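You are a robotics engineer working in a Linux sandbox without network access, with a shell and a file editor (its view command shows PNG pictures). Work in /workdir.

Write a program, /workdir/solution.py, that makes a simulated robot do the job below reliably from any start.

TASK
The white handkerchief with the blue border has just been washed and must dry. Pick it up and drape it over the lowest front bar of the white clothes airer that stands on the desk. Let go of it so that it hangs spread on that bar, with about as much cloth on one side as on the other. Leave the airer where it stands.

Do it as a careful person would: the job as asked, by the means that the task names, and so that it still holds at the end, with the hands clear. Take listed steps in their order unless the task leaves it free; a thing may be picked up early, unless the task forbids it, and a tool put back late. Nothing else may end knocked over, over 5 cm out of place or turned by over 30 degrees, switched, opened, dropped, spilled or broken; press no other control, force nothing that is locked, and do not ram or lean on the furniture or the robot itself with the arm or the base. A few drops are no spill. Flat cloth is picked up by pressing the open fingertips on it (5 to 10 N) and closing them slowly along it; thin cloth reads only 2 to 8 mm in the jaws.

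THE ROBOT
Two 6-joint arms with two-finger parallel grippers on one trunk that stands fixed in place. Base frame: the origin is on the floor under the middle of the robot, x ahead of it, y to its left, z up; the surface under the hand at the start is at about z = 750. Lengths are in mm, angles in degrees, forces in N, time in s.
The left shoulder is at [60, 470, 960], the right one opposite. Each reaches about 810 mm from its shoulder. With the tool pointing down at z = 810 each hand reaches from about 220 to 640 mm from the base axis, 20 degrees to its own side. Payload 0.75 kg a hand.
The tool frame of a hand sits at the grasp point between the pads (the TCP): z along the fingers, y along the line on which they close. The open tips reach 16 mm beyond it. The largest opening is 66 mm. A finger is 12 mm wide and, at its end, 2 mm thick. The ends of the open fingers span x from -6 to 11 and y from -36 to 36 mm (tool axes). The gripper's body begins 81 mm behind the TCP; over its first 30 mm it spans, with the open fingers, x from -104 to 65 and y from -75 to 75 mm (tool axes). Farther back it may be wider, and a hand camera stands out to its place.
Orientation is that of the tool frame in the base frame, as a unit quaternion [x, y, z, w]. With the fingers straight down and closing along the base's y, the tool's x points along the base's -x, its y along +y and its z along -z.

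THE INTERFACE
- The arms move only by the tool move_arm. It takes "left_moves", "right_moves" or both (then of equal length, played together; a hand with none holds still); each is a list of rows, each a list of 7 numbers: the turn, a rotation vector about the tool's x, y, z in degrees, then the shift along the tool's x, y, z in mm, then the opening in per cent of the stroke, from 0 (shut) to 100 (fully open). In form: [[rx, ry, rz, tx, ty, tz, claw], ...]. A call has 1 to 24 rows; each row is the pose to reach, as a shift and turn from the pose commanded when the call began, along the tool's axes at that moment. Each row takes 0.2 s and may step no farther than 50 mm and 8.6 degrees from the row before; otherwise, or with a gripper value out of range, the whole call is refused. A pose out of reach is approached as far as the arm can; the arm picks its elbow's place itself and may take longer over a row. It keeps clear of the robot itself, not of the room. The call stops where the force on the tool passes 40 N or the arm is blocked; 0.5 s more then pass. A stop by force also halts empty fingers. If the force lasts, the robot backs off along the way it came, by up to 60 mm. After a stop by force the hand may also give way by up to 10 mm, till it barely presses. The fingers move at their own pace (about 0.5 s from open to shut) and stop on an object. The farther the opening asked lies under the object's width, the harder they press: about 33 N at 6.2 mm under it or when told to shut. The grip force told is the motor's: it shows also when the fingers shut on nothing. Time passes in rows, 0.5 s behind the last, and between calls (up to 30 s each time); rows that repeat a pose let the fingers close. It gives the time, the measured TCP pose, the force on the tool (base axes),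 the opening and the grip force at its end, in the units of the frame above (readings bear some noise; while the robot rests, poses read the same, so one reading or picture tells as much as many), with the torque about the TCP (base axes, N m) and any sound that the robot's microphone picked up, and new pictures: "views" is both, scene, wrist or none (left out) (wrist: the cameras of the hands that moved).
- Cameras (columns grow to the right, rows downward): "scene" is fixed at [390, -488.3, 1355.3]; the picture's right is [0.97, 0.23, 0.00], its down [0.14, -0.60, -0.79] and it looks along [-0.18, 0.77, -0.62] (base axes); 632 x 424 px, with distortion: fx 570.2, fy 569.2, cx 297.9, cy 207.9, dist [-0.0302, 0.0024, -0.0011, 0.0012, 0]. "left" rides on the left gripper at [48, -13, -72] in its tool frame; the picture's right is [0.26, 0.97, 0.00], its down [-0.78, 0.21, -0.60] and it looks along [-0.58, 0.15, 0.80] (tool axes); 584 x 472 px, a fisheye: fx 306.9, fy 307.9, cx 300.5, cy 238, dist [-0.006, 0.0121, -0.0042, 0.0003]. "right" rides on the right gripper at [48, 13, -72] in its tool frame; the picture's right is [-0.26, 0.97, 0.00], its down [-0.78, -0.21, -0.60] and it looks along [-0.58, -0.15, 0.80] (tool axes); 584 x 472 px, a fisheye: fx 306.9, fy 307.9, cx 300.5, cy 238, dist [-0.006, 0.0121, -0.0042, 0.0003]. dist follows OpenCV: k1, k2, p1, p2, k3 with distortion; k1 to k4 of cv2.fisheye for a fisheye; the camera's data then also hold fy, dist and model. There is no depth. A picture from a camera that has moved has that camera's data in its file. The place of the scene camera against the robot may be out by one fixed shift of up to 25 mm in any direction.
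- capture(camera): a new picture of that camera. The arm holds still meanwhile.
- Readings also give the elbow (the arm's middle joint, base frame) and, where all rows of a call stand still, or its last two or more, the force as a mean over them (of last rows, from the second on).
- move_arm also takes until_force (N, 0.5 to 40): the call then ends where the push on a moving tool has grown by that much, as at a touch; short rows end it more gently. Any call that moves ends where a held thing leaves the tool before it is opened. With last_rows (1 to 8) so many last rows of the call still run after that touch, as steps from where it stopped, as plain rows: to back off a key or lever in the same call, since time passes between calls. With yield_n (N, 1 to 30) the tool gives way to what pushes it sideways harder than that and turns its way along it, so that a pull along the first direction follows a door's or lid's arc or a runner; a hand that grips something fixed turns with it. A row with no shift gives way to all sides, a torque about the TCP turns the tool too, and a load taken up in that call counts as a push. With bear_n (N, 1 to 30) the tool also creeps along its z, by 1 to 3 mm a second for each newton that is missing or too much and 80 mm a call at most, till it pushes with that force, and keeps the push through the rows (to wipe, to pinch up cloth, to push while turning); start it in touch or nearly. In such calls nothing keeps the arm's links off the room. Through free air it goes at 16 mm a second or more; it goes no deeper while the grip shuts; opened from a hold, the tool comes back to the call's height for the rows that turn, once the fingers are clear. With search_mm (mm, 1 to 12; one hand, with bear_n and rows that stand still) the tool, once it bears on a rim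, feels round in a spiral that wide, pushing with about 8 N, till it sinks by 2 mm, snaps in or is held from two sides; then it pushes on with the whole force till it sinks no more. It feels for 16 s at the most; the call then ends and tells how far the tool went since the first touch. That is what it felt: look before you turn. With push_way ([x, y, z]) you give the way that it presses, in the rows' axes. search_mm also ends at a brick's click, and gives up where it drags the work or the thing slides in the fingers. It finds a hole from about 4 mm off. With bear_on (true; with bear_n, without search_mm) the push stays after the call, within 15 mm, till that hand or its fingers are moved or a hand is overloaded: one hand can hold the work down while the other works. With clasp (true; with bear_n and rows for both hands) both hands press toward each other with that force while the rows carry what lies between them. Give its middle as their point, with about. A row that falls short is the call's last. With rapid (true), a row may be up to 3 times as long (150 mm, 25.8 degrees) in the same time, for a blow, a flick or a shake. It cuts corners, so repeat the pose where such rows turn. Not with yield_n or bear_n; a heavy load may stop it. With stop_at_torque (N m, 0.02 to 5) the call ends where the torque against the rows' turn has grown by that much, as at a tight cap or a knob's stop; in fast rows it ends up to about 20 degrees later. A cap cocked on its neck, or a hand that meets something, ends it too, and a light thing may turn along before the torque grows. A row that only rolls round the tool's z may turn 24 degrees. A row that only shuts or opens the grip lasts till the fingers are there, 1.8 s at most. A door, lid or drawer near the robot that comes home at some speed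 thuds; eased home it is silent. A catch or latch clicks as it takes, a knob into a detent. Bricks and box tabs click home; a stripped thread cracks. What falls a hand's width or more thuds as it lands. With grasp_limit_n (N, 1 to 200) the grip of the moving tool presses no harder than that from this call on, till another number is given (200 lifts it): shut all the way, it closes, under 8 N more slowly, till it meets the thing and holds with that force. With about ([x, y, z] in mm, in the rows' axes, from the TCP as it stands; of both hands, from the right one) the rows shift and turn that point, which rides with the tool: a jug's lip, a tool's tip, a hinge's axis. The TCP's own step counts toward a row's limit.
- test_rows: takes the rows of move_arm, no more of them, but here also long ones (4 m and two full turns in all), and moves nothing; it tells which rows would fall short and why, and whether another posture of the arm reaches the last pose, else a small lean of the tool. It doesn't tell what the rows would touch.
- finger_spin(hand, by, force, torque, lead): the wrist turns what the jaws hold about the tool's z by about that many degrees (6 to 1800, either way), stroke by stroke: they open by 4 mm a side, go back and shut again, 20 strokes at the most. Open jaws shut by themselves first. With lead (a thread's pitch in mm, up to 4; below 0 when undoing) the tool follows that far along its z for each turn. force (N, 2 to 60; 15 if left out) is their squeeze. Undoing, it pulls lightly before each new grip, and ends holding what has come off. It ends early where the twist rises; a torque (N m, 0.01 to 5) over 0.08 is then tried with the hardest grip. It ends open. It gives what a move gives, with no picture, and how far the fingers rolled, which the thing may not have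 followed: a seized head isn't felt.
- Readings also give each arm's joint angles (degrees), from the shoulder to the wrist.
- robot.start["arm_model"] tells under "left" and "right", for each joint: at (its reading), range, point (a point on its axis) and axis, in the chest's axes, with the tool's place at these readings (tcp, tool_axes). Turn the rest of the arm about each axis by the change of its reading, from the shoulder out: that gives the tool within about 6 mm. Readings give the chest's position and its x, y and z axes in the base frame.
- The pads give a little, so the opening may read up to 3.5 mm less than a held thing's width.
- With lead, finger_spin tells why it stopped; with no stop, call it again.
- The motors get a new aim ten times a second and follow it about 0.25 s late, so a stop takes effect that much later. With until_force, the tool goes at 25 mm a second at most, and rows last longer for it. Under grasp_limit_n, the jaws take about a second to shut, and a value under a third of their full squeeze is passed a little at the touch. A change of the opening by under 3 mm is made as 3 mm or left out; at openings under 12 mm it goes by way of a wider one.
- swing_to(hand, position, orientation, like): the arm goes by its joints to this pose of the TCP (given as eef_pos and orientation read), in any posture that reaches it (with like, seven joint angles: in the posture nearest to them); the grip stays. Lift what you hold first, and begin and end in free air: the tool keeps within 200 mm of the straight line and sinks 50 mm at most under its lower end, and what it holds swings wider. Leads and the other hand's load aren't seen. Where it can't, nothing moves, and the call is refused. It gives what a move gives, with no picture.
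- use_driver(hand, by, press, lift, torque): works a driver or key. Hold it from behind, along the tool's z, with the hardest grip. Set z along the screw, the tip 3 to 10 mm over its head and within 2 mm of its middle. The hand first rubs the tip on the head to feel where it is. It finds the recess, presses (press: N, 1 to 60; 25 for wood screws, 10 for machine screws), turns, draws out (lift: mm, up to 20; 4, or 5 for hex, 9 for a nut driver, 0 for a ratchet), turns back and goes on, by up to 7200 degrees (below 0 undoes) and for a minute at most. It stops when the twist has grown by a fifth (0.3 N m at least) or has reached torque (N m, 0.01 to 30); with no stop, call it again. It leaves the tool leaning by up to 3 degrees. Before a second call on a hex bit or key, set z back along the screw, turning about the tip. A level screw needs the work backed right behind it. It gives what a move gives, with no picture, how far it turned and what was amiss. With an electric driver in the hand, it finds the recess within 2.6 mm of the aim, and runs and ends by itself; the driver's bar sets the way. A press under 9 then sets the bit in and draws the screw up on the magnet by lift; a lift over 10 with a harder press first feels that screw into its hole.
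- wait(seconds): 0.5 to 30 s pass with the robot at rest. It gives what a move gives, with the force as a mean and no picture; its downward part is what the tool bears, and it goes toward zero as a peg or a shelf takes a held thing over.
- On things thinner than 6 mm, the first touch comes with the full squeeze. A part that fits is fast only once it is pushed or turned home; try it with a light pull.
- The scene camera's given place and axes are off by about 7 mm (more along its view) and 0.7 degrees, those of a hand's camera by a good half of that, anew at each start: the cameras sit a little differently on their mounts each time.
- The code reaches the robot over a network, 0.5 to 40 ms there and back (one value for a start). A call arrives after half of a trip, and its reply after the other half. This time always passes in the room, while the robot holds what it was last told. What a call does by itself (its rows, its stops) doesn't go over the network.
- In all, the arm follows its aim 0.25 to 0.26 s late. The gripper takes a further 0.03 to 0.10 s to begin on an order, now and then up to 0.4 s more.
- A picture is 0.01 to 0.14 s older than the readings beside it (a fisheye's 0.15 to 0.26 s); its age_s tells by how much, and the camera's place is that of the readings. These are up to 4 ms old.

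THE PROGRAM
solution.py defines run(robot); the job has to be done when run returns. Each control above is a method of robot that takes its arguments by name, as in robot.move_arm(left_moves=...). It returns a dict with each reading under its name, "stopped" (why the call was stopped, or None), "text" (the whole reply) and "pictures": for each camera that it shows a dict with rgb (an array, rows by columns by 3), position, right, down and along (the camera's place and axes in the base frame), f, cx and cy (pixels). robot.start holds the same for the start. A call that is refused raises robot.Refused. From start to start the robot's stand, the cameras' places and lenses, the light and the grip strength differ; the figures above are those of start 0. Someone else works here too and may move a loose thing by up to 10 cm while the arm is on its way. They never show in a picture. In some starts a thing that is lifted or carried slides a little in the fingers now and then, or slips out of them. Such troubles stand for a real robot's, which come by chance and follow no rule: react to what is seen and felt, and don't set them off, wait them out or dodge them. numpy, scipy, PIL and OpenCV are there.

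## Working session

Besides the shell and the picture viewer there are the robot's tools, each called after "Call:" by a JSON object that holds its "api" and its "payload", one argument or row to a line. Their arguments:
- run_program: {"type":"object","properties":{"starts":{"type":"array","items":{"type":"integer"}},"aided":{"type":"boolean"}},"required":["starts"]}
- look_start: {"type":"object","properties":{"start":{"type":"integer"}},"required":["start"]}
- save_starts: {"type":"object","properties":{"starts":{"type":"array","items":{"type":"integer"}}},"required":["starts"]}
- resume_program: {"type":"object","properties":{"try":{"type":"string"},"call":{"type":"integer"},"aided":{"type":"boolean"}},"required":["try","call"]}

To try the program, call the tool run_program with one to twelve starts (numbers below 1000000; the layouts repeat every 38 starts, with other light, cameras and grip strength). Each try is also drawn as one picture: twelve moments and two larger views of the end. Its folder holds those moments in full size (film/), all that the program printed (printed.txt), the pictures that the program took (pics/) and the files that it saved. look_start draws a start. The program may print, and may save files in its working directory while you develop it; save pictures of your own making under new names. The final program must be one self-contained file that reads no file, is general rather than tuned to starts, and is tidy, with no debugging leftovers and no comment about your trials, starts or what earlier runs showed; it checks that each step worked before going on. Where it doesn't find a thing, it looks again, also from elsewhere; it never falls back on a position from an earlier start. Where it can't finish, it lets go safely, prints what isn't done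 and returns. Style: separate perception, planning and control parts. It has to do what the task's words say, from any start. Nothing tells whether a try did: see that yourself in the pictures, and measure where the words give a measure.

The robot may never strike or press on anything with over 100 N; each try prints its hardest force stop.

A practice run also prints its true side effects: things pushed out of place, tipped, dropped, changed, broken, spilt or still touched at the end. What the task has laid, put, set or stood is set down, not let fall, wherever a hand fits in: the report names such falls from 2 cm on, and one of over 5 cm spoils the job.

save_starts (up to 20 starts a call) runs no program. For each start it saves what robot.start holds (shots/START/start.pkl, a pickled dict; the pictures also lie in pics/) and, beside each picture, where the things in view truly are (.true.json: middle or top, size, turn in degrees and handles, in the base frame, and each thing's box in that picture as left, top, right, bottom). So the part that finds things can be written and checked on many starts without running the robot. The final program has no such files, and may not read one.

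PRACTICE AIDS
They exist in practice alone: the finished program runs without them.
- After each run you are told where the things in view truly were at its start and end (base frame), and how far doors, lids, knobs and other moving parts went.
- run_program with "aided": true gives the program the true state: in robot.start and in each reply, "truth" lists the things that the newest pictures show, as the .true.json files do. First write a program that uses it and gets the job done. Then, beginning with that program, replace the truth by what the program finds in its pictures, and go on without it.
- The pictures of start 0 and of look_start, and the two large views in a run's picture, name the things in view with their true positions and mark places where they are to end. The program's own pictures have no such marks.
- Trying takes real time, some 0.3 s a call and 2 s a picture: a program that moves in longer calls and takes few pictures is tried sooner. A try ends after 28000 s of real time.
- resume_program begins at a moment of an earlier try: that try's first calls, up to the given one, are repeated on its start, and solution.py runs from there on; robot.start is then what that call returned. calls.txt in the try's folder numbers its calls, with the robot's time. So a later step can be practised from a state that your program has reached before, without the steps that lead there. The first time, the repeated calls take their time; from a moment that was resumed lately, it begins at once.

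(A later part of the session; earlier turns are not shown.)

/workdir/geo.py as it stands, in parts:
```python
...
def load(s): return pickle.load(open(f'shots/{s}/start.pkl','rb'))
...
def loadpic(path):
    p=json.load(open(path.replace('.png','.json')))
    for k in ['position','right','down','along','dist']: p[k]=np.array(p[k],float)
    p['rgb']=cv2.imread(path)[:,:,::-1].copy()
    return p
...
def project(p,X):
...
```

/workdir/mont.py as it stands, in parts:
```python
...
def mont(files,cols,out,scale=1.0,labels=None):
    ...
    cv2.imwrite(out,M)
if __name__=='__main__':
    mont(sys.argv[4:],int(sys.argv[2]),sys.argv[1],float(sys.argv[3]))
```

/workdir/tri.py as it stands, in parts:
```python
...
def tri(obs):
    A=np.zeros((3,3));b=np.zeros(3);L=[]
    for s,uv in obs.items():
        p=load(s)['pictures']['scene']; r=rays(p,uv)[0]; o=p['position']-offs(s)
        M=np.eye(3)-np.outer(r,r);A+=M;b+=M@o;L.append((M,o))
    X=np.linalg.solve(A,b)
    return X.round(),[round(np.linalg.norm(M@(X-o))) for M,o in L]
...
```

Call:
{"api": "run_program", "payload": {
  "starts": [0,1,2,3,4,5,7,14],
  "aided": true
}}

```text
start 0: the program ran to its end; ended at 17 s after 8 calls; force stops 0; side effects: none; picture: runs/009_start0/film.png
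truly, at the start (base frame, mm): white handkerchief middle [292.0, 1.0, 750.0], its own corners [[142.0, 143.0, 721.0], [147.0, -157.0, 742.0], [451.0, -142.0, 751.0], [428.0, 168.0, 751.0]], 93% lying open; blue check shirt middle [602.0, 417.0, 767.0], its own corners (two of the hem, then the upper outer ends) [[647.0, 238.0, 761.0], [792.0, 469.0, 753.0], [679.0, 543.0, 754.0], [498.0, 288.0, 751.0]], the middle of its top edge [708.0, 352.0, 751.0], 32% lying open; spray bottle trigger middle [667.0, -401.0, 975.0], turned to -0.0 degrees (shut 0.0, open 20.0)
truly, at the end (base frame, mm): white handkerchief middle [290.0, 1.0, 750.0], its own corners [[141.0, 143.0, 720.0], [146.0, -157.0, 740.0], [449.0, -141.0, 751.0], [425.0, 169.0, 751.0]], 92% lying open; clothes airer middle [645.0, -70.0, 1399.0], turned -90.0 degrees; spray bottle trigger middle [667.0, -401.0, 975.0], turned to -0.0 degrees (shut 0.0, open 20.0)
truly, parts that move: spray bottle trigger turns from 0 (shut) to 20 (open) degrees: -0 at the start, -0 to -0 on the way, -0 at the end; lint roller drum turns from 0 (shut) to 360 (open) degrees: -0 at the start, -0 to -0 on the way, -0 at the end
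 left t 2.2 cmd [ 270.  100. 1040.] err [-0.3  1.3  1.8] rerr [ 0.  -0.6 -0.2] F [-7.8, 14.7, -8.6] w 65.9 q [61, 13, 0, 77, 0, 90, 60] 
 right t 2.2 cmd [ 270. -160. 1040.] err [ 1.9  2.  -6. ] rerr [-0.9  0.6 -0.1] F [11.6, 13.9, 4.2] w 65.9 q [56, 4, 0, 90, 0, 87, 56] 
 left t 4.1 cmd [ 290.  100. 1060.] err [ 0.5 -2.6 -7.9] rerr [1.6 0.1 0.3] F [5.3, -16.5, 5.8] w 65.9 q [73, 7, 0, 89, -35, 76, 79] 
 right t 4.1 cmd [ 290. -160. 1060.] err [ 0.8  1.7 -5.1] rerr [-1.   0.3 -0.2] F [6.3, 13.8, 3.7] w 65.9 q [70, -4, 0, 102, -34, 72, 77] 
 left t 5.7 cmd [270. 100. 960.] err [1.3 0.3 6.4] rerr [-0.3 -0.6  0.5] F [1.4, -3.4, 7.2] w 65.9 q [76, 9, 0, 104, -39, 63, 93] 
 right t 5.7 cmd [ 270. -160.  960.] err [1.6 0.  7.7] rerr [ 0.8 -0.5 -0.3] F [0.8, 1.2, 6.0] w 65.9 q [73, -1, 0, 117, -40, 59, 93] 
 left t 7.3 cmd [320. 136. 892.] err [-0.1 -1.2  7.3] rerr [-0.4 -0.7  0.2] F [-0.4, -3.3, 6.2] w 65.9 q [67, 12, 0, 114, -46, 48, 97] 
 right t 7.3 cmd [ 331. -112.  892.] err [-1.7 -2.5  3.9] rerr [-0.1 -0.2 -0. ] F [-6.9, -11.6, 2.8] w 65.9 q [66, 16, 0, 109, -44, 49, 95] 
 left t 8.8 cmd [377. 136. 810.] err [-1.   2.6  3.5] rerr [ 0.3 -0.4  0.1] F [-7.9, 9.1, 5.3] w 65.9 q [59, 27, 0, 111, -57, 36, 105] 
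 right t 8.8 cmd [ 388. -112.  810.] err [-1.  -0.3  4.7] rerr [ 0.  -0.2  0. ] F [-6.6, -10.5, 5.0] w 65.9 q [59, 30, 0, 104, -53, 38, 100] 
 left t 11.2 cmd [406. 136. 753.] err [ 3.4 -3.7 14.8] rerr [-0.9 -1.4  0.3] F [-8.2, 8.2, 16.1] w 65.7 q [56, 36, 0, 106, -66, 32, 112] 
 right t 11.2 cmd [ 417. -112.  753.] err [ 2.4  6.5 17. ] rerr [ 0.7 -1.4  0.6] F [-9.4, -9.3, 16.6] w 65.9 q [56, 39, 0, 99, -60, 34, 105] 
 left t 14.2 cmd [320. 136. 892.] err [ 1.4 -0.6 -7.4] rerr [ 1.  -0.2  0.3] F [7.2, -11.7, -7.2] w 65.9 q [66, 15, 0, 114, -46, 47, 98] 
 right t 14.2 cmd [ 331. -112.  892.] err [ 1.8  1.1 -7.8] rerr [-0.8  0.2 -0.2] F [8.1, 14.0, -6.7] w 65.9 q [66, 19, 0, 107, -45, 49, 95] 
 left t 17.1 cmd [ 370.   60. 1190.] err [-2.4  1.1  0.8] rerr [-0.1  0.1  0.2] F [-3.7, 17.1, -9.0] w 65.9 q [74, 13, 0, 72, -68, 76, 81] 
 right t 17.1 cmd [ 370. -200. 1190.] err [ -1.    4.6 -10.8] rerr [-1.1  0.9  0.2] F [0.6, 2.2, -8.5] w 65.9 q [66, -11, 0, 104, -68, 67, 83]

start 1: the program ran to its end; ended at 16 s after 8 calls; force stops 0; side effects: none; picture: runs/009_start1/film.png
truly, at the start (base frame, mm): white handkerchief middle [242.0, -49.0, 750.0], its own corners [[92.0, 93.0, 721.0], [97.0, -207.0, 742.0], [401.0, -192.0, 751.0], [378.0, 118.0, 751.0]], 93% lying open; blue check shirt middle [551.0, 367.0, 767.0], its own corners (two of the hem, then the upper outer ends) [[597.0, 188.0, 761.0], [742.0, 419.0, 753.0], [629.0, 493.0, 754.0], [448.0, 239.0, 751.0]], the middle of its top edge [658.0, 302.0, 751.0], 32% lying open
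truly, at the end (base frame, mm): white handkerchief middle [242.0, -50.0, 751.0], its own corners [[92.0, 93.0, 723.0], [97.0, -207.0, 743.0], [403.0, -192.0, 751.0], [377.0, 118.0, 751.0]], 92% lying open; clothes airer middle [595.0, -120.0, 1399.0], turned -90.0 degrees; spray bottle trigger middle [617.0, -451.0, 975.0], turned to -0.0 degrees (shut 0.0, open 20.0)
truly, parts that move: lint roller drum turns from 0 (shut) to 360 (open) degrees: -0 at the start, -0 to -0 on the way, -0 at the end; spray bottle trigger turns from 0 (shut) to 20 (open) degrees: -0 at the start, -0 to -0 on the way, -0 at the end
 left t 1.4 cmd [ 270.  100. 1040.] err [ 2.7 -0.8 -6.6] rerr [ 0.9  0.3 -0.1] F [11.3, -16.9, 6.3] w 65.9 q [60, 14, 0, 76, 0, 90, 60] 
 right t 1.4 cmd [ 270. -160. 1040.] err [ 1.6  2.7 -5.3] rerr [-0.6  0.5 -0.1] F [8.7, 10.9, 2.8] w 65.9 q [56, 4, 0, 90, 0, 87, 56] 
 left t 3.3 cmd [ 290.  100. 1060.] err [ 0.  -2.3 -5.6] rerr [0.7 0.4 0.2] F [5.3, -16.7, 4.6] w 65.9 q [73, 7, 0, 90, -34, 76, 79] 
 right t 3.3 cmd [ 290. -160. 1060.] err [-0.2  1.7 -4.6] rerr [-0.8  0.4 -0. ] F [4.8, 11.4, 3.7] w 65.9 q [70, -4, 0, 102, -34, 72, 77] 
 left t 4.9 cmd [270. 100. 960.] err [1.5 0.1 8.6] rerr [-1.  -0.3  0.3] F [0.7, -2.2, 7.0] w 65.9 q [75, 8, 0, 104, -39, 62, 93] 
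 right t 4.9 cmd [ 270. -160.  960.] err [ 1.4 -0.5  5.5] rerr [ 0.8 -0.3 -0.1] F [0.3, 1.0, 5.2] w 65.9 q [73, -1, 0, 117, -40, 59, 93] 
 left t 6.2 cmd [270.  86. 892.] err [ 2.  -1.3  7.5] rerr [-1.  -0.4  0.2] F [1.2, -3.2, 5.8] w 65.9 q [76, 17, 0, 107, -43, 55, 102] 
 right t 6.2 cmd [ 281. -162.  892.] err [0.2 2.1 5.7] rerr [ 0.7 -0.4  0.1] F [-0.8, 1.3, 6.1] w 65.9 q [71, 7, 0, 123, -47, 48, 103] 
 left t 7.7 cmd [327.  86. 810.] err [-1.8  1.6  4.2] rerr [-0.2 -0.2 -0.1] F [-6.6, 12.5, 4.4] w 65.9 q [68, 30, 0, 106, -52, 43, 107] 
 right t 7.7 cmd [ 338. -162.  810.] err [ 0.2 -0.1  3.8] rerr [ 0.2 -0.2  0.2] F [-5.8, -7.9, 5.1] w 65.9 q [62, 22, 0, 121, -61, 35, 113] 
 left t 10.1 cmd [356.  86. 753.] err [ 1.4 -5.1 14.2] rerr [-1.3 -0.9 -0.2] F [-7.5, 10.9, 13.6] w 65.8 q [65, 38, 0, 102, -59, 38, 112] 
 right t 10.1 cmd [ 367. -162.  753.] err [ 3.9  5.6 16.5] rerr [ 0.3 -1.6  1.3] F [-8.0, -7.9, 20.0] w 65.9 q [58, 31, 0, 117, -74, 31, 122] 
 left t 13.0 cmd [270.  86. 892.] err [ 1.7 -0.3 -7.1] rerr [ 0.5 -0.2  0.2] F [4.7, -12.1, -6.4] w 65.9 q [76, 19, 0, 107, -44, 54, 102] 
 right t 13.0 cmd [ 281. -162.  892.] err [ 1.9 -0.6 -5.4] rerr [-0.7  0.1 -0.2] F [4.4, 7.8, -6.8] w 65.9 q [71, 8, 0, 123, -47, 48, 103] 
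 left t 16.0 cmd [ 370.   60. 1190.] err [-4.5  0.8  2.4] rerr [-0.3 -0.  -0. ] F [-3.9, 14.4, -7.3] w 65.9 q [74, 13, 0, 73, -68, 76, 80] 
 right t 16.0 cmd [ 370. -200. 1190.] err [ -1.3   3.  -10.5] rerr [-0.6  0.8  0.1] F [-0.3, 1.5, -6.2] w 65.9 q [66, -11, 0, 104, -68, 67, 83]

start 2: the program ran to its end; ended at 16 s after 8 calls; force stops 1, the hardest at 48 N; side effects: none; picture: runs/009_start2/film.png
truly, at the start (base frame, mm): white handkerchief middle [292.0, -49.0, 750.0], its own corners [[142.0, 93.0, 721.0], [147.0, -207.0, 742.0], [451.0, -192.0, 751.0], [428.0, 118.0, 751.0]], 93% lying open; spray bottle trigger middle [667.0, -451.0, 975.0], turned to -0.0 degrees (shut 0.0, open 20.0); blue check shirt middle [602.0, 367.0, 767.0], its own corners (two of the hem, then the upper outer ends) [[647.0, 188.0, 761.0], [792.0, 419.0, 753.0], [679.0, 493.0, 754.0], [498.0, 238.0, 751.0]], the middle of its top edge [708.0, 302.0, 751.0], 32% lying open; clothes airer middle [645.0, -120.0, 1399.0], turned -90.0 degrees
truly, at the end (base frame, mm): white handkerchief middle [292.0, -49.0, 750.0], its own corners [[142.0, 93.0, 721.0], [147.0, -207.0, 742.0], [451.0, -192.0, 751.0], [428.0, 118.0, 751.0]], 93% lying open; clothes airer middle [645.0, -120.0, 1399.0], turned -90.0 degrees; spray bottle trigger middle [667.0, -451.0, 975.0], turned to -0.0 degrees (shut 0.0, open 20.0)
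truly, parts that move: spray bottle trigger turns from 0 (shut) to 20 (open) degrees: -0 at the start, -0 to -0 on the way, -0 at the end
70.  100. 1040.] err [ 3.2 -1.8 -7.1] rerr [0.7 0.1 0.1] F [9.7, -15.4, 3.4] w 65.9 q [60, 14, 0, 76, 0, 90, 60] 
 right t 1.6 cmd [ 270. -160. 1040.] err [ 3.   0.9 -5.4] rerr [-0.6  0.3  0.2] F [8.9, 11.9, 5.6] w 65.9 q [56, 4, 0, 90, 0, 87, 55] 
 left t 3.5 cmd [ 290.  100. 1060.] err [ 0.4 -1.6 -4.6] rerr [0.9 0.2 0.1] F [4.9, -16.8, 5.6] w 65.9 q [73, 7, 0, 89, -34, 76, 79] 
 right t 3.5 cmd [ 290. -160. 1060.] err [-0.7  2.8 -4.6] rerr [-0.9  0.6 -0.1] F [5.9, 14.7, 4.2] w 65.9 q [70, -4, 0, 102, -34, 73, 77] 
 left t 5.0 cmd [270. 100. 960.] err [1.8 0.8 7.3] rerr [-0.9 -0.4  0.1] F [1.9, -2.3, 6.5] w 65.9 q [75, 9, 0, 104, -39, 62, 93] 
 right t 5.0 cmd [ 270. -160.  960.] err [-1.3  1.1  4.4] rerr [ 0.6 -0.2 -0.3] F [1.3, 2.1, 6.9] w 65.9 q [73, -1, 0, 117, -40, 59, 93] 
 left t 6.6 cmd [320.  86. 892.] err [-0.1  2.6  3.7] rerr [ 0.1 -0.1 -0.2] F [-5.6, 13.0, 1.9] w 65.9 q [69, 20, 0, 104, -43, 52, 95] 
 right t 6.6 cmd [ 331. -162.  892.] err [-0.1  0.6  6.5] rerr [ 0.4 -0.2 -0. ] F [-2.3, -1.2, 5.5] w 65.9 q [63, 10, 0, 118, -47, 45, 95] 
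 left t 8.1 cmd [377.  86. 810.] err [-0.9  0.8  6.9] rerr [ 0.  -0.1 -0.1] F [-7.7, 12.5, 4.0] w 65.9 q [62, 32, 0, 100, -50, 42, 99] 
 right t 8.1 cmd [ 388. -162.  810.] err [ 1.7 -2.1  3.5] rerr [-0.1  0.1  0.1] F [-8.8, -8.5, 4.9] w 65.9 q [55, 25, 0, 115, -59, 33, 104] 
 left t 10.4 cmd [406.  86. 753.] err [-6.8  0.7 16.9] rerr [ 0.2 -0.2 -0.3] F [0.0, -3.0, 1.3] w 65.9 q [60, 40, 0, 97, -55, 37, 102] stopped in row 9 (right hand): the force on the tool passed its limit at 48 N (the readings are from after the stop); the commanded pose is now the measured one
 right t 10.4 cmd [ 417. -162.  753.] err [-6.5 -0.8 19.1] rerr [ 0.4 -0.4 -0.8] F [0.8, 2.4, -2.5] w 65.9 q [53, 33, 0, 112, -68, 30, 112] stopped in row 9 (right hand): the force on the tool passed its limit at 48 N (the readings are from after the stop); the commanded pose is now the measured one
 left t 13.3 cmd [320.  86. 892.] err [-5.2  2.6  7.7] rerr [0.7 0.1 0.1] F [5.7, -11.1, -6.2] w 65.9 q [70, 19, 0, 103, -42, 54, 94] 
 right t 13.3 cmd [ 331. -162.  892.] err [-7.6  2.1 11.4] rerr [-0.4 -0.3 -0.5] F [6.6, 11.1, -5.5] w 65.9 q [65, 9, 0, 118, -46, 47, 95] 
 left t 16.2 cmd [ 370.   60. 1190.] err [-11.2   3.6  18.6] rerr [-0.3 -0.2 -0. ] F [-3.4, 17.7, -9.9] w 65.9 q [75, 12, 0, 71, -68, 78, 78] 
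 right t 16.2 cmd [ 370. -200. 1190.] err [-9.2  2.9  8.9] rerr [-0.9  0.5 -0.2] F [2.6, 0.4, -7.9] w 65.9 q [68, -12, 0, 101, -68, 70, 80]

start 3: the program ran to its end; ended at 16 s after 8 calls; force stops 1, the hardest at 40 N; side effects: none; picture: runs/009_start3/film.png
truly, at the start (base frame, mm): white handkerchief middle [292.0, 1.0, 750.0], its own corners [[142.0, 143.0, 721.0], [147.0, -157.0, 742.0], [451.0, -142.0, 751.0], [428.0, 168.0, 751.0]], 93% lying open; spray bottle trigger middle [667.0, -401.0, 975.0], turned to -0.0 degrees (shut 0.0, open 20.0)
truly, at the end (base frame, mm): white handkerchief middle [291.0, 1.0, 750.0], its own corners [[142.0, 143.0, 722.0], [147.0, -157.0, 742.0], [451.0, -142.0, 751.0], [427.0, 168.0, 751.0]], 92% lying open; clothes airer middle [645.0, -70.0, 1399.0], turned -90.0 degrees; spray bottle trigger middle [667.0, -401.0, 975.0], turned to -0.0 degrees (shut 0.0, open 20.0)
truly, parts that move: spray bottle trigger turns from 0 (shut) to 20 (open) degrees: -0 at the start, -0 to -0 on the way, -0 at the end
0.] err [  1.6  -0.8 -10.8] rerr [1.5 0.8 0.2] F [2.9, -5.2, -3.7] w 66.0 q [60, 14, 0, 77, 0, 90, 60] 
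 right t 1.6 cmd [ 270. -160. 1040.] err [ 2.4  0.9 -8.1] rerr [-0.6  0.3 -0.2] F [9.2, 13.4, 3.0] w 66.0 q [56, 4, 0, 91, 0, 86, 56] 
 left t 3.5 cmd [ 290.  100. 1060.] err [-0.6 -2.8 -7.2] rerr [1.2 0.6 0.1] F [5.9, -16.4, 4.2] w 66.0 q [73, 7, 0, 89, -34, 76, 79] 
 right t 3.5 cmd [ 290. -160. 1060.] err [ 0.3  0.6 -4.7] rerr [-1.   0.4 -0.3] F [6.4, 13.5, 4.5] w 66.0 q [70, -4, 0, 102, -34, 72, 77] 
 left t 5.0 cmd [270. 100. 960.] err [-1.  -2.4  7.4] rerr [-0.7 -0.3  0.4] F [0.3, -1.2, 5.8] w 66.0 q [76, 9, 0, 104, -39, 63, 93] 
 right t 5.0 cmd [ 270. -160.  960.] err [0.  1.9 6.6] rerr [ 0.9 -0.5 -0.4] F [2.2, 0.8, 6.1] w 66.0 q [73, -1, 0, 117, -40, 59, 94] 
 left t 6.6 cmd [320. 136. 892.] err [-2.1 -4.   8.8] rerr [-0.6 -0.4  0. ] F [-1.0, -2.8, 5.6] w 66.0 q [67, 12, 0, 114, -45, 48, 97] 
 right t 6.6 cmd [ 331. -112.  892.] err [-2.  -0.2  3.7] rerr [ 0.  -0.3 -0.1] F [-5.6, -10.9, 2.2] w 66.0 q [67, 17, 0, 108, -44, 49, 95] 
 left t 8.1 cmd [377. 136. 810.] err [-2.5 -2.   5.4] rerr [-0.1 -0.2 -0. ] F [-7.5, 10.6, 5.5] w 66.0 q [59, 27, 0, 111, -56, 36, 104] 
 right t 8.1 cmd [ 388. -112.  810.] err [-2.1 -0.6  3.6] rerr [ 0.1 -0.2 -0.1] F [-8.1, -9.9, 4.9] w 66.0 q [59, 30, 0, 105, -53, 38, 101] 
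 left t 10.4 cmd [406. 136. 753.] err [-4.7 -3.3 14.4] rerr [-0.7 -0.4  0.3] F [2.6, -1.7, -0.6] w 66.0 q [56, 36, 0, 107, -64, 32, 111] stopped in row 9 (right hand): the force on the tool passed its limit at 40 N (the readings are from after the stop); the commanded pose is now the measured one
 right t 10.4 cmd [ 417. -112.  753.] err [-6.8  1.7 20.6] rerr [ 0.1 -0.4 -0.2] F [-0.9, 1.9, 2.1] w 66.0 q [57, 38, 0, 101, -58, 35, 104] stopped in row 9 (right hand): the force on the tool passed its limit at 40 N (the readings are from after the stop); the commanded pose is now the measured one
 left t 13.3 cmd [320. 136. 892.] err [-7.4  2.1  6.1] rerr [ 0.6 -0.   0.3] F [4.1, -6.3, -8.7] w 66.0 q [68, 12, 0, 114, -45, 49, 97] 
 right t 13.3 cmd [ 331. -112.  892.] err [-8.3  2.1 10.8] rerr [-0.3 -0.4 -0.6] F [6.8, 11.7, -5.8] w 66.0 q [68, 16, 0, 107, -44, 51, 95] 
 left t 16.3 cmd [ 370.   60. 1190.] err [-10.8   5.3  18.4] rerr [-0.5 -0.3 -0.1] F [-2.0, 10.5, -3.3] w 66.0 q [75, 12, 0, 71, -68, 78, 79] 
 right t 16.3 cmd [ 370. -200. 1190.] err [-14.8   2.3  13. ] rerr [-0.2 -0.  -0.3] F [0.9, 2.5, -6.4] w 66.0 q [68, -12, 0, 101, -68, 71, 81]

start 4: the program ran to its end; ended at 16 s after 8 calls; force stops 0; side effects: none; picture: runs/009_start4/film.png
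truly, at the start (base frame, mm): white handkerchief middle [242.0, -49.0, 750.0], its own corners [[92.0, 93.0, 721.0], [97.0, -207.0, 742.0], [401.0, -192.0, 751.0], [378.0, 118.0, 751.0]], 93% lying open; spray bottle trigger middle [617.0, -451.0, 975.0], turned to -0.0 degrees (shut 0.0, open 20.0); clothes airer middle [595.0, -120.0, 1399.0], turned -90.0 degrees; blue check shirt middle [552.0, 367.0, 767.0], its own corners (two of the hem, then the upper outer ends) [[597.0, 188.0, 761.0], [742.0, 419.0, 753.0], [629.0, 493.0, 754.0], [448.0, 238.0, 751.0]], the middle of its top edge [658.0, 302.0, 751.0], 32% lying open; spray bottle middle [630.0, -485.0, 885.0], turned -70.0 degrees
truly, at the end (base frame, mm): white handkerchief middle [242.0, -50.0, 751.0], its own corners [[92.0, 91.0, 721.0], [99.0, -209.0, 745.0], [405.0, -190.0, 751.0], [376.0, 119.0, 751.0]], 92% lying open; clothes airer middle [595.0, -120.0, 1399.0], turned -90.0 degrees; spray bottle trigger middle [617.0, -451.0, 975.0], turned to -0.0 degrees (shut 0.0, open 20.0)
truly, parts that move: spray bottle trigger turns from 0 (shut) to 20 (open) degrees: -0 at the start, -0 to -0 on the way, -0 at the end; lint roller drum turns from 0 (shut) to 360 (open) degrees: -0 at the start, -0 to -0 on the way, -0 at the end
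 left t 1.6 cmd [ 270.  100. 1040.] err [ 1.6 -1.7 -6.9] rerr [1.1 0.5 0.2] F [11.2, -16.7, 6.0] w 66.0 q [60, 14, 0, 76, 0, 91, 60] 
 right t 1.6 cmd [ 270. -160. 1040.] err [-0.2  0.7  7.3] rerr [ 0.3 -0.3  0. ] F [1.9, 1.5, 7.8] w 66.0 q [56, 3, 0, 89, 0, 88, 56] 
 left t 3.5 cmd [ 290.  100. 1060.] err [-0.2 -2.3 -6.5] rerr [0.9 0.1 0.2] F [4.9, -16.7, 5.0] w 66.0 q [73, 7, 0, 90, -35, 76, 79] 
 right t 3.5 cmd [ 290. -160. 1060.] err [ 0.   2.1 -4.5] rerr [-1.1  0.1 -0.2] F [5.4, 15.0, 4.8] w 66.0 q [70, -4, 0, 102, -35, 73, 78] 
 left t 5.1 cmd [270. 100. 960.] err [ 0.7 -1.4  6.9] rerr [-0.6 -0.6  0.3] F [0.9, -2.3, 6.6] w 66.0 q [76, 9, 0, 104, -39, 63, 93] 
 right t 5.1 cmd [ 270. -160.  960.] err [1.1 1.7 4.9] rerr [ 0.6 -0.6 -0.3] F [1.1, 2.3, 7.4] w 66.0 q [73, -1, 0, 117, -40, 59, 94] 
 left t 6.5 cmd [270.  86. 892.] err [ 0.9 -1.3  6.8] rerr [-0.7 -0.7  0.3] F [0.2, -2.9, 6.0] w 66.0 q [76, 17, 0, 106, -44, 55, 102] 
 right t 6.5 cmd [ 281. -162.  892.] err [3.4 2.  7.5] rerr [ 0.6 -0.7  0.1] F [-1.4, 3.7, 6.6] w 66.0 q [71, 7, 0, 122, -47, 48, 103] 
 left t 8.1 cmd [327.  86. 810.] err [-2.   1.6  4.7] rerr [ 0.1 -0.5  0. ] F [-6.6, 10.3, 5.2] w 66.0 q [69, 30, 0, 106, -52, 43, 107] 
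 right t 8.1 cmd [ 338. -162.  810.] err [ 0.7 -2.   3. ] rerr [-0.1 -0.4 -0. ] F [-6.7, -10.4, 5.4] w 66.0 q [62, 22, 0, 121, -62, 36, 114] 
 left t 10.4 cmd [356.  86. 753.] err [ 2.6 -5.3 14.4] rerr [-1.2 -1.4  0.1] F [-7.5, 10.5, 14.2] w 65.8 q [65, 38, 0, 102, -59, 38, 113] 
 right t 10.4 cmd [ 367. -162.  753.] err [ 3.4  6.  16.3] rerr [ 1.5 -1.6 -0.2] F [-11.4, -9.9, 22.7] w 66.0 q [58, 31, 0, 117, -74, 31, 125] 
 left t 13.4 cmd [270.  86. 892.] err [ 2.7  0.4 -7.6] rerr [ 0.9 -0.3  0.2] F [4.1, -12.1, -6.1] w 66.0 q [76, 19, 0, 107, -44, 54, 102] 
 right t 13.4 cmd [ 281. -162.  892.] err [ 1.3 -0.3 -8.1] rerr [-1.  -0.2 -0.3] F [4.1, 5.2, -8.0] w 66.0 q [71, 9, 0, 123, -48, 48, 104] 
 left t 16.4 cmd [ 370.   60. 1190.] err [-1.9  1.1  3. ] rerr [-0.2  0.2 -0.4] F [-4.6, 15.9, -8.8] w 66.0 q [74, 13, 0, 72, -68, 76, 80] 
 right t 16.4 cmd [ 370. -200. 1190.] err [ -2.    5.7 -12.2] rerr [-1.2  0.5  0.3] F [-1.4, 0.3, -7.4] w 66.0 q [66, -11, 0, 104, -69, 67, 84]

start 5: the program ran to its end; ended at 16 s after 8 calls; force stops 0; side effects: none; picture: runs/009_start5/film.png
truly, at the start (base frame, mm): white handkerchief middle [292.0, -49.0, 750.0], its own corners [[142.0, 93.0, 721.0], [147.0, -207.0, 742.0], [451.0, -192.0, 751.0], [428.0, 118.0, 751.0]], 93% lying open; spray bottle trigger middle [667.0, -451.0, 975.0], turned to -0.0 degrees (shut 0.0, open 20.0)
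truly, at the end (base frame, mm): white handkerchief middle [292.0, -49.0, 751.0], its own corners [[142.0, 92.0, 722.0], [147.0, -207.0, 743.0], [454.0, -189.0, 751.0], [426.0, 119.0, 751.0]], 93% lying open; clothes airer middle [645.0, -120.0, 1399.0], turned -90.0 degrees; spray bottle trigger middle [667.0, -451.0, 975.0], turned to -0.0 degrees (shut 0.0, open 20.0)
truly, parts that move: spray bottle trigger turns from 0 (shut) to 20 (open) degrees: -0 at the start, -0 to -0 on the way, -0 at the end
 left t 1.6 cmd [ 270.  100. 1040.] err [ 0.2 -1.2 -8.3] rerr [ 1.1  0.5 -0.1] F [8.7, -18.1, 5.6] w 66.0 q [61, 14, 0, 77, 0, 90, 60] 
 right t 1.6 cmd [ 270. -160. 1040.] err [ 1.3  0.9 -5.2] rerr [-1.   0.5 -0. ] F [9.1, 12.4, 4.7] w 66.0 q [56, 4, 0, 90, 0, 87, 56] 
 left t 3.5 cmd [ 290.  100. 1060.] err [ 0.5 -1.7 -7.9] rerr [1.  0.3 0.2] F [5.1, -16.9, 3.1] w 66.0 q [73, 7, 0, 90, -34, 76, 79] 
 right t 3.5 cmd [ 290. -160. 1060.] err [-0.5  1.5 -4.6] rerr [-0.9  0.2 -0.2] F [4.9, 13.6, 4.1] w 66.0 q [70, -4, 0, 102, -34, 72, 78] 
 left t 5.1 cmd [270. 100. 960.] err [0.9 0.  7.3] rerr [-1.  -0.4  0.3] F [1.3, -0.9, 6.2] w 66.0 q [76, 9, 0, 104, -39, 62, 93] 
 right t 5.1 cmd [ 270. -160.  960.] err [ 0.3 -0.3  6.3] rerr [ 0.5 -0.5 -0.2] F [1.0, 1.8, 5.0] w 66.0 q [73, -1, 0, 117, -40, 59, 93] 
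 left t 6.6 cmd [320.  86. 892.] err [-0.8  1.1  4.7] rerr [-0.3 -0.2 -0.1] F [-6.5, 12.8, 3.0] w 66.0 q [69, 20, 0, 103, -43, 52, 95] 
 right t 6.6 cmd [ 331. -162.  892.] err [-0.1  0.9  6.1] rerr [ 0.4 -0.4  0.1] F [-2.3, -1.7, 5.3] w 66.0 q [63, 10, 0, 118, -47, 45, 96] 
 left t 8.2 cmd [377.  86. 810.] err [-0.5  0.   5.3] rerr [-0.3 -0.2 -0.1] F [-7.5, 10.2, 6.1] w 66.0 q [62, 32, 0, 100, -50, 41, 99] 
 right t 8.2 cmd [ 388. -162.  810.] err [-1.3 -0.5  3.9] rerr [ 0.  -0.2  0. ] F [-7.5, -8.3, 5.6] w 66.0 q [55, 25, 0, 115, -60, 33, 105] 
 left t 10.5 cmd [406.  86. 753.] err [ 1.4 -4.8 15.1] rerr [-0.7 -1.1 -0.8] F [-8.5, 7.8, 14.7] w 66.0 q [59, 41, 0, 95, -57, 36, 104] 
 right t 10.5 cmd [ 417. -162.  753.] err [ 3.6  4.8 18.2] rerr [ 0.2 -1.7  1.2] F [-9.5, -6.7, 20.5] w 66.0 q [52, 34, 0, 110, -71, 29, 113] 
 left t 13.5 cmd [320.  86. 892.] err [ 1.6  1.1 -8.8] rerr [0.6 0.1 0.1] F [6.7, -14.0, -6.5] w 66.0 q [69, 22, 0, 103, -44, 51, 96] 
 right t 13.5 cmd [ 331. -162.  892.] err [ 2.   0.2 -5.2] rerr [-0.5  0.1 -0. ] F [6.5, 10.3, -6.2] w 66.0 q [63, 11, 0, 118, -48, 44, 96] 
 left t 16.4 cmd [ 370.   60. 1190.] err [ 0.5 -0.7 -5.8] rerr [0.4 0.3 0.2] F [-0.4, 6.1, -7.5] w 66.0 q [73, 14, 0, 73, -68, 76, 80] 
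 right t 16.4 cmd [ 370. -200. 1190.] err [-0.9  4.1 -8.3] rerr [-0.8  0.6  0.4] F [0.1, 1.8, -6.6] w 66.0 q [66, -11, 0, 104, -69, 67, 83]

start 7: the program ran to its end; ended at 16 s after 8 calls; force stops 1, the hardest at 51 N; side effects: none; picture: runs/009_start7/film.png
truly, at the start (base frame, mm): white handkerchief middle [242.0, -49.0, 750.0], its own corners [[92.0, 93.0, 721.0], [97.0, -207.0, 742.0], [401.0, -192.0, 751.0], [378.0, 118.0, 751.0]], 93% lying open; blue check shirt middle [552.0, 367.0, 767.0], its own corners (two of the hem, then the upper outer ends) [[597.0, 188.0, 761.0], [742.0, 419.0, 753.0], [629.0, 493.0, 754.0], [448.0, 238.0, 751.0]], the middle of its top edge [658.0, 302.0, 751.0], 32% lying open; clothes airer middle [595.0, -120.0, 1399.0], turned -90.0 degrees; spray bottle middle [630.0, -485.0, 885.0], turned -70.0 degrees
truly, at the end (base frame, mm): white handkerchief middle [242.0, -50.0, 751.0], its own corners [[90.0, 94.0, 724.0], [97.0, -206.0, 742.0], [401.0, -192.0, 751.0], [381.0, 115.0, 751.0]], 92% lying open; clothes airer middle [595.0, -120.0, 1399.0], turned -90.0 degrees; spray bottle trigger middle [617.0, -451.0, 975.0], turned to -0.0 degrees (shut 0.0, open 20.0)
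truly, parts that move: spray bottle trigger turns from 0 (shut) to 20 (open) degrees: -0 at the start, -0 to -0 on the way, -0 at the end
. 1040.] err [ 1.6 -1.4 -6.8] rerr [0.7 0.3 0.2] F [10.1, -17.4, 4.9] w 65.9 q [60, 14, 0, 77, 0, 90, 60] 
 right t 1.6 cmd [ 270. -160. 1040.] err [ 0.7  0.9 -5.1] rerr [-1.1  0.3  0.2] F [9.3, 13.8, 4.4] w 65.9 q [56, 4, 0, 90, 0, 87, 56] 
 left t 3.5 cmd [ 290.  100. 1060.] err [ 0.5 -2.  -6.9] rerr [1.1 0.2 0.1] F [5.3, -17.1, 3.7] w 65.9 q [73, 7, 0, 90, -34, 76, 79] 
 right t 3.5 cmd [ 290. -160. 1060.] err [ 0.3  1.4 -4.3] rerr [-0.8  0.4 -0.1] F [5.1, 13.6, 5.2] w 65.9 q [70, -4, 0, 102, -34, 72, 77] 
 left t 5.0 cmd [270. 100. 960.] err [ 0.4 -0.7  7.2] rerr [-0.6 -0.5  0. ] F [1.0, -2.7, 6.4] w 65.9 q [76, 9, 0, 104, -39, 63, 93] 
 right t 5.0 cmd [ 270. -160.  960.] err [1.7 0.  5.9] rerr [ 0.5 -0.4 -0.2] F [0.9, 1.3, 6.6] w 65.9 q [73, -1, 0, 117, -40, 59, 93] 
 left t 6.4 cmd [270.  86. 892.] err [ 2.  -0.8  7.4] rerr [-0.5 -0.6  0.1] F [1.5, -2.4, 5.1] w 65.9 q [76, 17, 0, 107, -43, 55, 102] 
 right t 6.4 cmd [ 281. -162.  892.] err [1.3 1.3 6.9] rerr [ 0.4 -0.6  0.1] F [-0.2, 4.2, 7.1] w 65.9 q [71, 6, 0, 123, -47, 48, 103] 
 left t 7.9 cmd [327.  86. 810.] err [-1.3  0.5  4.3] rerr [ 0.2 -0.3 -0.2] F [-5.4, 11.8, 5.1] w 65.9 q [68, 30, 0, 105, -52, 43, 107] 
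 right t 7.9 cmd [ 338. -162.  810.] err [ 0.7 -2.2  4. ] rerr [-0.2 -0.3  0.2] F [-7.1, -9.6, 5.4] w 65.9 q [62, 22, 0, 121, -62, 35, 113] 
 left t 10.2 cmd [356.  86. 753.] err [-1.3 -3.6 19.1] rerr [ 0.1 -1.3 -1.2] F [6.2, -9.8, -2.8] w 65.9 q [65, 38, 0, 102, -58, 39, 111] stopped in row 9 (right hand): the force on the tool passed its limit at 51 N (the readings are from after the stop); the commanded pose is now the measured one
 right t 10.2 cmd [ 367. -162.  753.] err [-6.5 -0.8 19.6] rerr [ 0.2 -0.6 -0.2] F [-4.1, -4.8, 5.8] w 65.9 q [59, 30, 0, 119, -71, 32, 122] stopped in row 9 (right hand): the force on the tool passed its limit at 51 N (the readings are from after the stop); the commanded pose is now the measured one
 left t 13.1 cmd [270.  86. 892.] err [-7.   1.9  7.9] rerr [ 1.3 -0.8 -0.6] F [1.9, -3.5, -7.4] w 65.9 q [77, 17, 0, 107, -43, 57, 101] 
 right t 13.1 cmd [ 281. -162.  892.] err [-8.1 -4.2 11.4] rerr [-0.8 -0.5 -0.1] F [2.5, 1.6, -8.9] w 65.9 q [72, 5, 0, 123, -46, 51, 102] 
 left t 16.0 cmd [ 370.   60. 1190.] err [-15.    1.4  19.8] rerr [-0.2 -0.5 -1. ] F [-4.1, 16.2, -8.9] w 65.9 q [75, 12, 0, 71, -68, 78, 78] 
 right t 16.0 cmd [ 370. -200. 1190.] err [-11.7  -0.7  10. ] rerr [-0.8  0.4 -0. ] F [-0.8, 1.6, -5.7] w 65.9 q [68, -13, 0, 102, -68, 70, 80]

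start 14: the program ran to its end; ended at 16 s after 8 calls; force stops 0; side effects: none; picture: runs/009_start14/film.png
truly, at the start (base frame, mm): white handkerchief middle [292.0, -49.0, 750.0], its own corners [[142.0, 93.0, 721.0], [147.0, -207.0, 742.0], [451.0, -192.0, 751.0], [428.0, 118.0, 751.0]], 93% lying open
truly, at the end (base frame, mm): white handkerchief middle [291.0, -49.0, 751.0], its own corners [[141.0, 92.0, 720.0], [148.0, -208.0, 743.0], [453.0, -189.0, 751.0], [423.0, 121.0, 751.0]], 92% lying open; clothes airer middle [645.0, -120.0, 1399.0], turned -90.0 degrees; spray bottle trigger middle [667.0, -451.0, 975.0], turned to -0.0 degrees (shut 0.0, open 20.0)
truly, parts that move: spray bottle trigger turns from 0 (shut) to 20 (open) degrees: -0 at the start, -0 to -0 on the way, -0 at the end; lint roller drum turns from 0 (shut) to 360 (open) degrees: -0 at the start, -0 to -0 on the way, -0 at the end
 left t 1.6 cmd [ 270.  100. 1040.] err [1.2 1.1 5.7] rerr [-0.5 -0.3 -0.1] F [2.5, -2.9, 7.2] w 66.1 q [60, 13, 0, 76, 0, 91, 60] 
 right t 1.6 cmd [ 270. -160. 1040.] err [ 1.4  1.5 -7.5] rerr [-1.3  0.6 -0.1] F [10.5, 14.9, 4.5] w 66.1 q [56, 4, 0, 90, 0, 87, 56] 
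 left t 3.5 cmd [ 290.  100. 1060.] err [ 0.4 -3.2 -8.1] rerr [1.3 0.7 0.2] F [6.4, -18.8, 4.5] w 66.1 q [73, 7, 0, 89, -34, 76, 78] 
 right t 3.5 cmd [ 290. -160. 1060.] err [ 0.   2.5 -6.4] rerr [-0.9  0.3  0.1] F [4.9, 11.9, 2.1] w 66.1 q [70, -4, 0, 102, -34, 72, 78] 
 left t 5.1 cmd [270. 100. 960.] err [0.5 0.3 9.5] rerr [-0.7 -0.   0.3] F [0.2, -2.6, 6.7] w 66.1 q [75, 8, 0, 104, -38, 63, 92] 
 right t 5.1 cmd [ 270. -160.  960.] err [0.2 0.9 6.9] rerr [ 0.7 -0.4 -0.3] F [-0.3, 0.9, 7.2] w 66.1 q [73, -1, 0, 117, -40, 59, 93] 
 left t 6.7 cmd [320.  86. 892.] err [-3.   1.2  5.2] rerr [ 0.1  0.2 -0.1] F [-6.2, 12.7, 2.4] w 66.1 q [70, 20, 0, 103, -42, 52, 94] 
 right t 6.7 cmd [ 331. -162.  892.] err [-0.7  0.9  7.2] rerr [ 0.3 -0.3 -0. ] F [-3.9, -4.9, 5.1] w 66.1 q [63, 9, 0, 118, -47, 45, 95] 
 left t 8.2 cmd [377.  86. 810.] err [-2.6 -0.1  3.5] rerr [ 0.1  0.2 -0.1] F [-7.9, 11.1, 6.0] w 66.1 q [62, 33, 0, 100, -50, 41, 99] 
 right t 8.2 cmd [ 388. -162.  810.] err [ 0.6 -0.7  4.9] rerr [-0.1 -0.1 -0. ] F [-7.6, -8.8, 5.3] w 66.1 q [55, 25, 0, 115, -59, 33, 104] 
 left t 10.6 cmd [406.  86. 753.] err [-1.6 -4.8 15.5] rerr [-0.7 -0.4 -0.1] F [-17.5, 18.5, 20.7] w 66.1 q [59, 41, 0, 95, -55, 37, 103] 
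 right t 10.6 cmd [ 417. -162.  753.] err [ 3.7  5.2 15.9] rerr [ 1.3 -1.3 -0.2] F [-9.1, -7.7, 16.7] w 65.5 q [52, 34, 0, 110, -70, 29, 114] 
 left t 13.5 cmd [320.  86. 892.] err [  2.   -0.3 -11.1] rerr [0.9 0.4 0.2] F [7.5, -14.8, -6.7] w 66.1 q [69, 22, 0, 102, -43, 52, 95] 
 right t 13.5 cmd [ 331. -162.  892.] err [ 1.2  0.5 -7.5] rerr [-0.7  0.3 -0.4] F [7.6, 11.7, -7.5] w 66.1 q [63, 12, 0, 118, -47, 44, 96] 
 left t 16.5 cmd [ 370.   60. 1190.] err [ 0.3 -1.9 -6.3] rerr [0.6 0.5 0.1] F [-1.0, 9.2, -8.7] w 66.1 q [73, 14, 0, 72, -68, 76, 80] 
 right t 16.5 cmd [ 370. -200. 1190.] err [ -1.1   4.4 -11.5] rerr [-1.1  0.8 -0.1] F [0.5, 3.2, -6.3] w 66.1 q [66, -11, 0, 104, -69, 67, 83]
```

```bash
cd /workdir; ls runs; ls runs/$(ls runs | tail -1)
```

```text
002_start1
004_start13
005_start36
006_start14
007_start14
008_start14
009_start0
009_start1
009_start14
009_start2
009_start3
009_start4
009_start5
009_start7
calls.txt
film
film.png
log.pkl
pics
printed.txt
solution.py
```

```bash
cd /workdir; cat > rods.py <<'E'
from geo import *
from scipy import ndimage
def unit(v): v=np.asarray(v,float); return v/np.linalg.norm(v,axis=-1,keepdims=True)
def usable(p):
    """pixels that show the room rather than fingers or the lens' rim"""
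    g=cv2.GaussianBlur(p['rgb'].max(2),(0,0),1.2)
    ref=np.percentile(g,85)
    return ndimage.binary_erosion(g>0.42*ref,iterations=1)
def find_rods(p,axis,span=(-100,60),max_slope=0.3,reach=1.5,halfw=(1,2,3,5,8,12),min_len=0.2,dbg=None):
    axis=unit(axis); e1=unit(np.array([1.,0,0])-axis*axis[0]); e2=np.cross(e1,axis)
    da=np.radians(0.2); dt=0.01
    al=np.arange(np.radians(span[0]),np.radians(span[1]),da); t=np.arange(-reach,reach,dt)
    A,T=np.meshgrid(al,t,indexing='ij')
    D=np.cos(A)[...,None]*e1+np.sin(A)[...,None]*e2+T[...,None]*axis
    uv=project(p,p['position']+D.reshape(-1,3)).astype(np.float32).reshape(*A.shape,2)
    white=cv2.GaussianBlur(p['rgb'].min(2).astype(np.float32),(0,0),0.6)
    I=np.log(cv2.remap(white,uv[...,0],uv[...,1],cv2.INTER_LINEAR)+10)
    ok=cv2.remap(usable(p).astype(np.uint8),uv[...,0],uv[...,1],cv2.INTER_NEAREST)
    best=np.zeros(I.shape,np.float32); bw=np.zeros(I.shape)
    for w in halfw:
        s=max(1,w//3)
        core=cv2.blur(I,(1,2*w+1)); side=cv2.blur(I,(1,2*s+1)); k=w+s+2
        r=np.minimum(core-np.roll(side,k,0),core-np.roll(side,-k,0))
        sym=core-0.5*(np.roll(side,k,0)+np.roll(side,-k,0))
        r=np.where(r>0.05,0.5*(r+sym),0)
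        r*=cv2.erode(ok,np.ones((2*(k+s)+1,1),np.uint8))
        bw=np.where(r>best,w,bw); best=np.maximum(best,r)
    peak=(best>0.1)&(best>=cv2.dilate(best,np.ones((9,1),np.uint8)))
    i,j=np.nonzero(peak); a=al[i]; tt=t[j]; wt=np.minimum(best[i,j],0.3)/0.3; ww=bw[i,j]
    rods=[]; free=np.ones(len(a),bool)
    slopes=np.arange(-max_slope,max_slope,0.003)
    for _ in range(10):
        top=(0,0,0)
        for k in slopes:
            b=np.round((a[free]-np.arcsin(np.clip(k*tt[free],-1,1)))/da).astype(int)+2000
            h=np.convolve(np.bincount(b,wt[free],4000),[.5,1,1,1,.5],'same'); m=h.argmax()
            if h[m]>top[0]: top=(h[m],k,(m-2000)*da)
        if top[0]*dt<min_len*0.5: break
        sel=free&(abs(a-np.arcsin(np.clip(top[1]*tt,-1,1))-top[2])<2.5*da)
        dirs=unit(D[i,j])
        for _ in range(3):
            n=np.linalg.svd(dirs[sel]*wt[sel,None],full_matrices=False)[2][2]
            err=abs(dirs@n)*np.hypot(1,tt)
            sel=free&(err<da*(1.5+0.15*ww))
        if sel.sum()*dt>=min_len:
            rods.append(dict(normal=n,rays=dirs[sel],angle=np.degrees(top[2]),slope=top[1],score=wt[sel].sum()*dt,width=(2*np.median(ww[sel])+1)*da,t=tt[sel]))
        free&=err>da*(4+np.median(ww[sel]))
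    if dbg is not None:
        im=cv2.remap(p['rgb'][:,:,::-1],uv[...,0],uv[...,1],cv2.INTER_LINEAR).copy(); im[ok==0]//=3; im[peak]=(255,0,255); dbg.append(im[::-1,::-1])
    return rods
def draw(p,rods,im=None,col=(0,0,255)):
    if im is None: im=p['rgb'][:,:,::-1].copy()
    for k,r in enumerate(rods):
        uv=project(p,p['position']+r['rays'])
        for u in uv: cv2.circle(im,tuple(int(round(v)) for v in u),1,col,-1)
        cv2.putText(im,'%.0f/%.2f/%.1f'%(r['angle'],r['score'],np.degrees(r['width'])),tuple(int(v) for v in uv[len(uv)//2]),0,.45,(0,255,0),1)
    return im
if __name__=='__main__':
    from mont import mont; import time,sys
    log=pickle.load(open(f'runs/009_start{sys.argv[1]}/log.pkl','rb')); ims=[]
    t0=time.time()
    for k in (1,2,3,4,5,8):
        for h in ('left','right'):
            p=log[k]['pictures'][h]
            im=draw(p,find_rods(p,[0,1,0]))
            im=draw(p,find_rods(p,[0,0,1],span=(-80,80),max_slope=.5,reach=2),im,(255,0,0))
            ims.append(im)
    print(time.time()-t0)
    mont(ims,4,'tmp/m1.png',0.8)
E
python3 rods.py 2
```

```text
3.202954053878784
```

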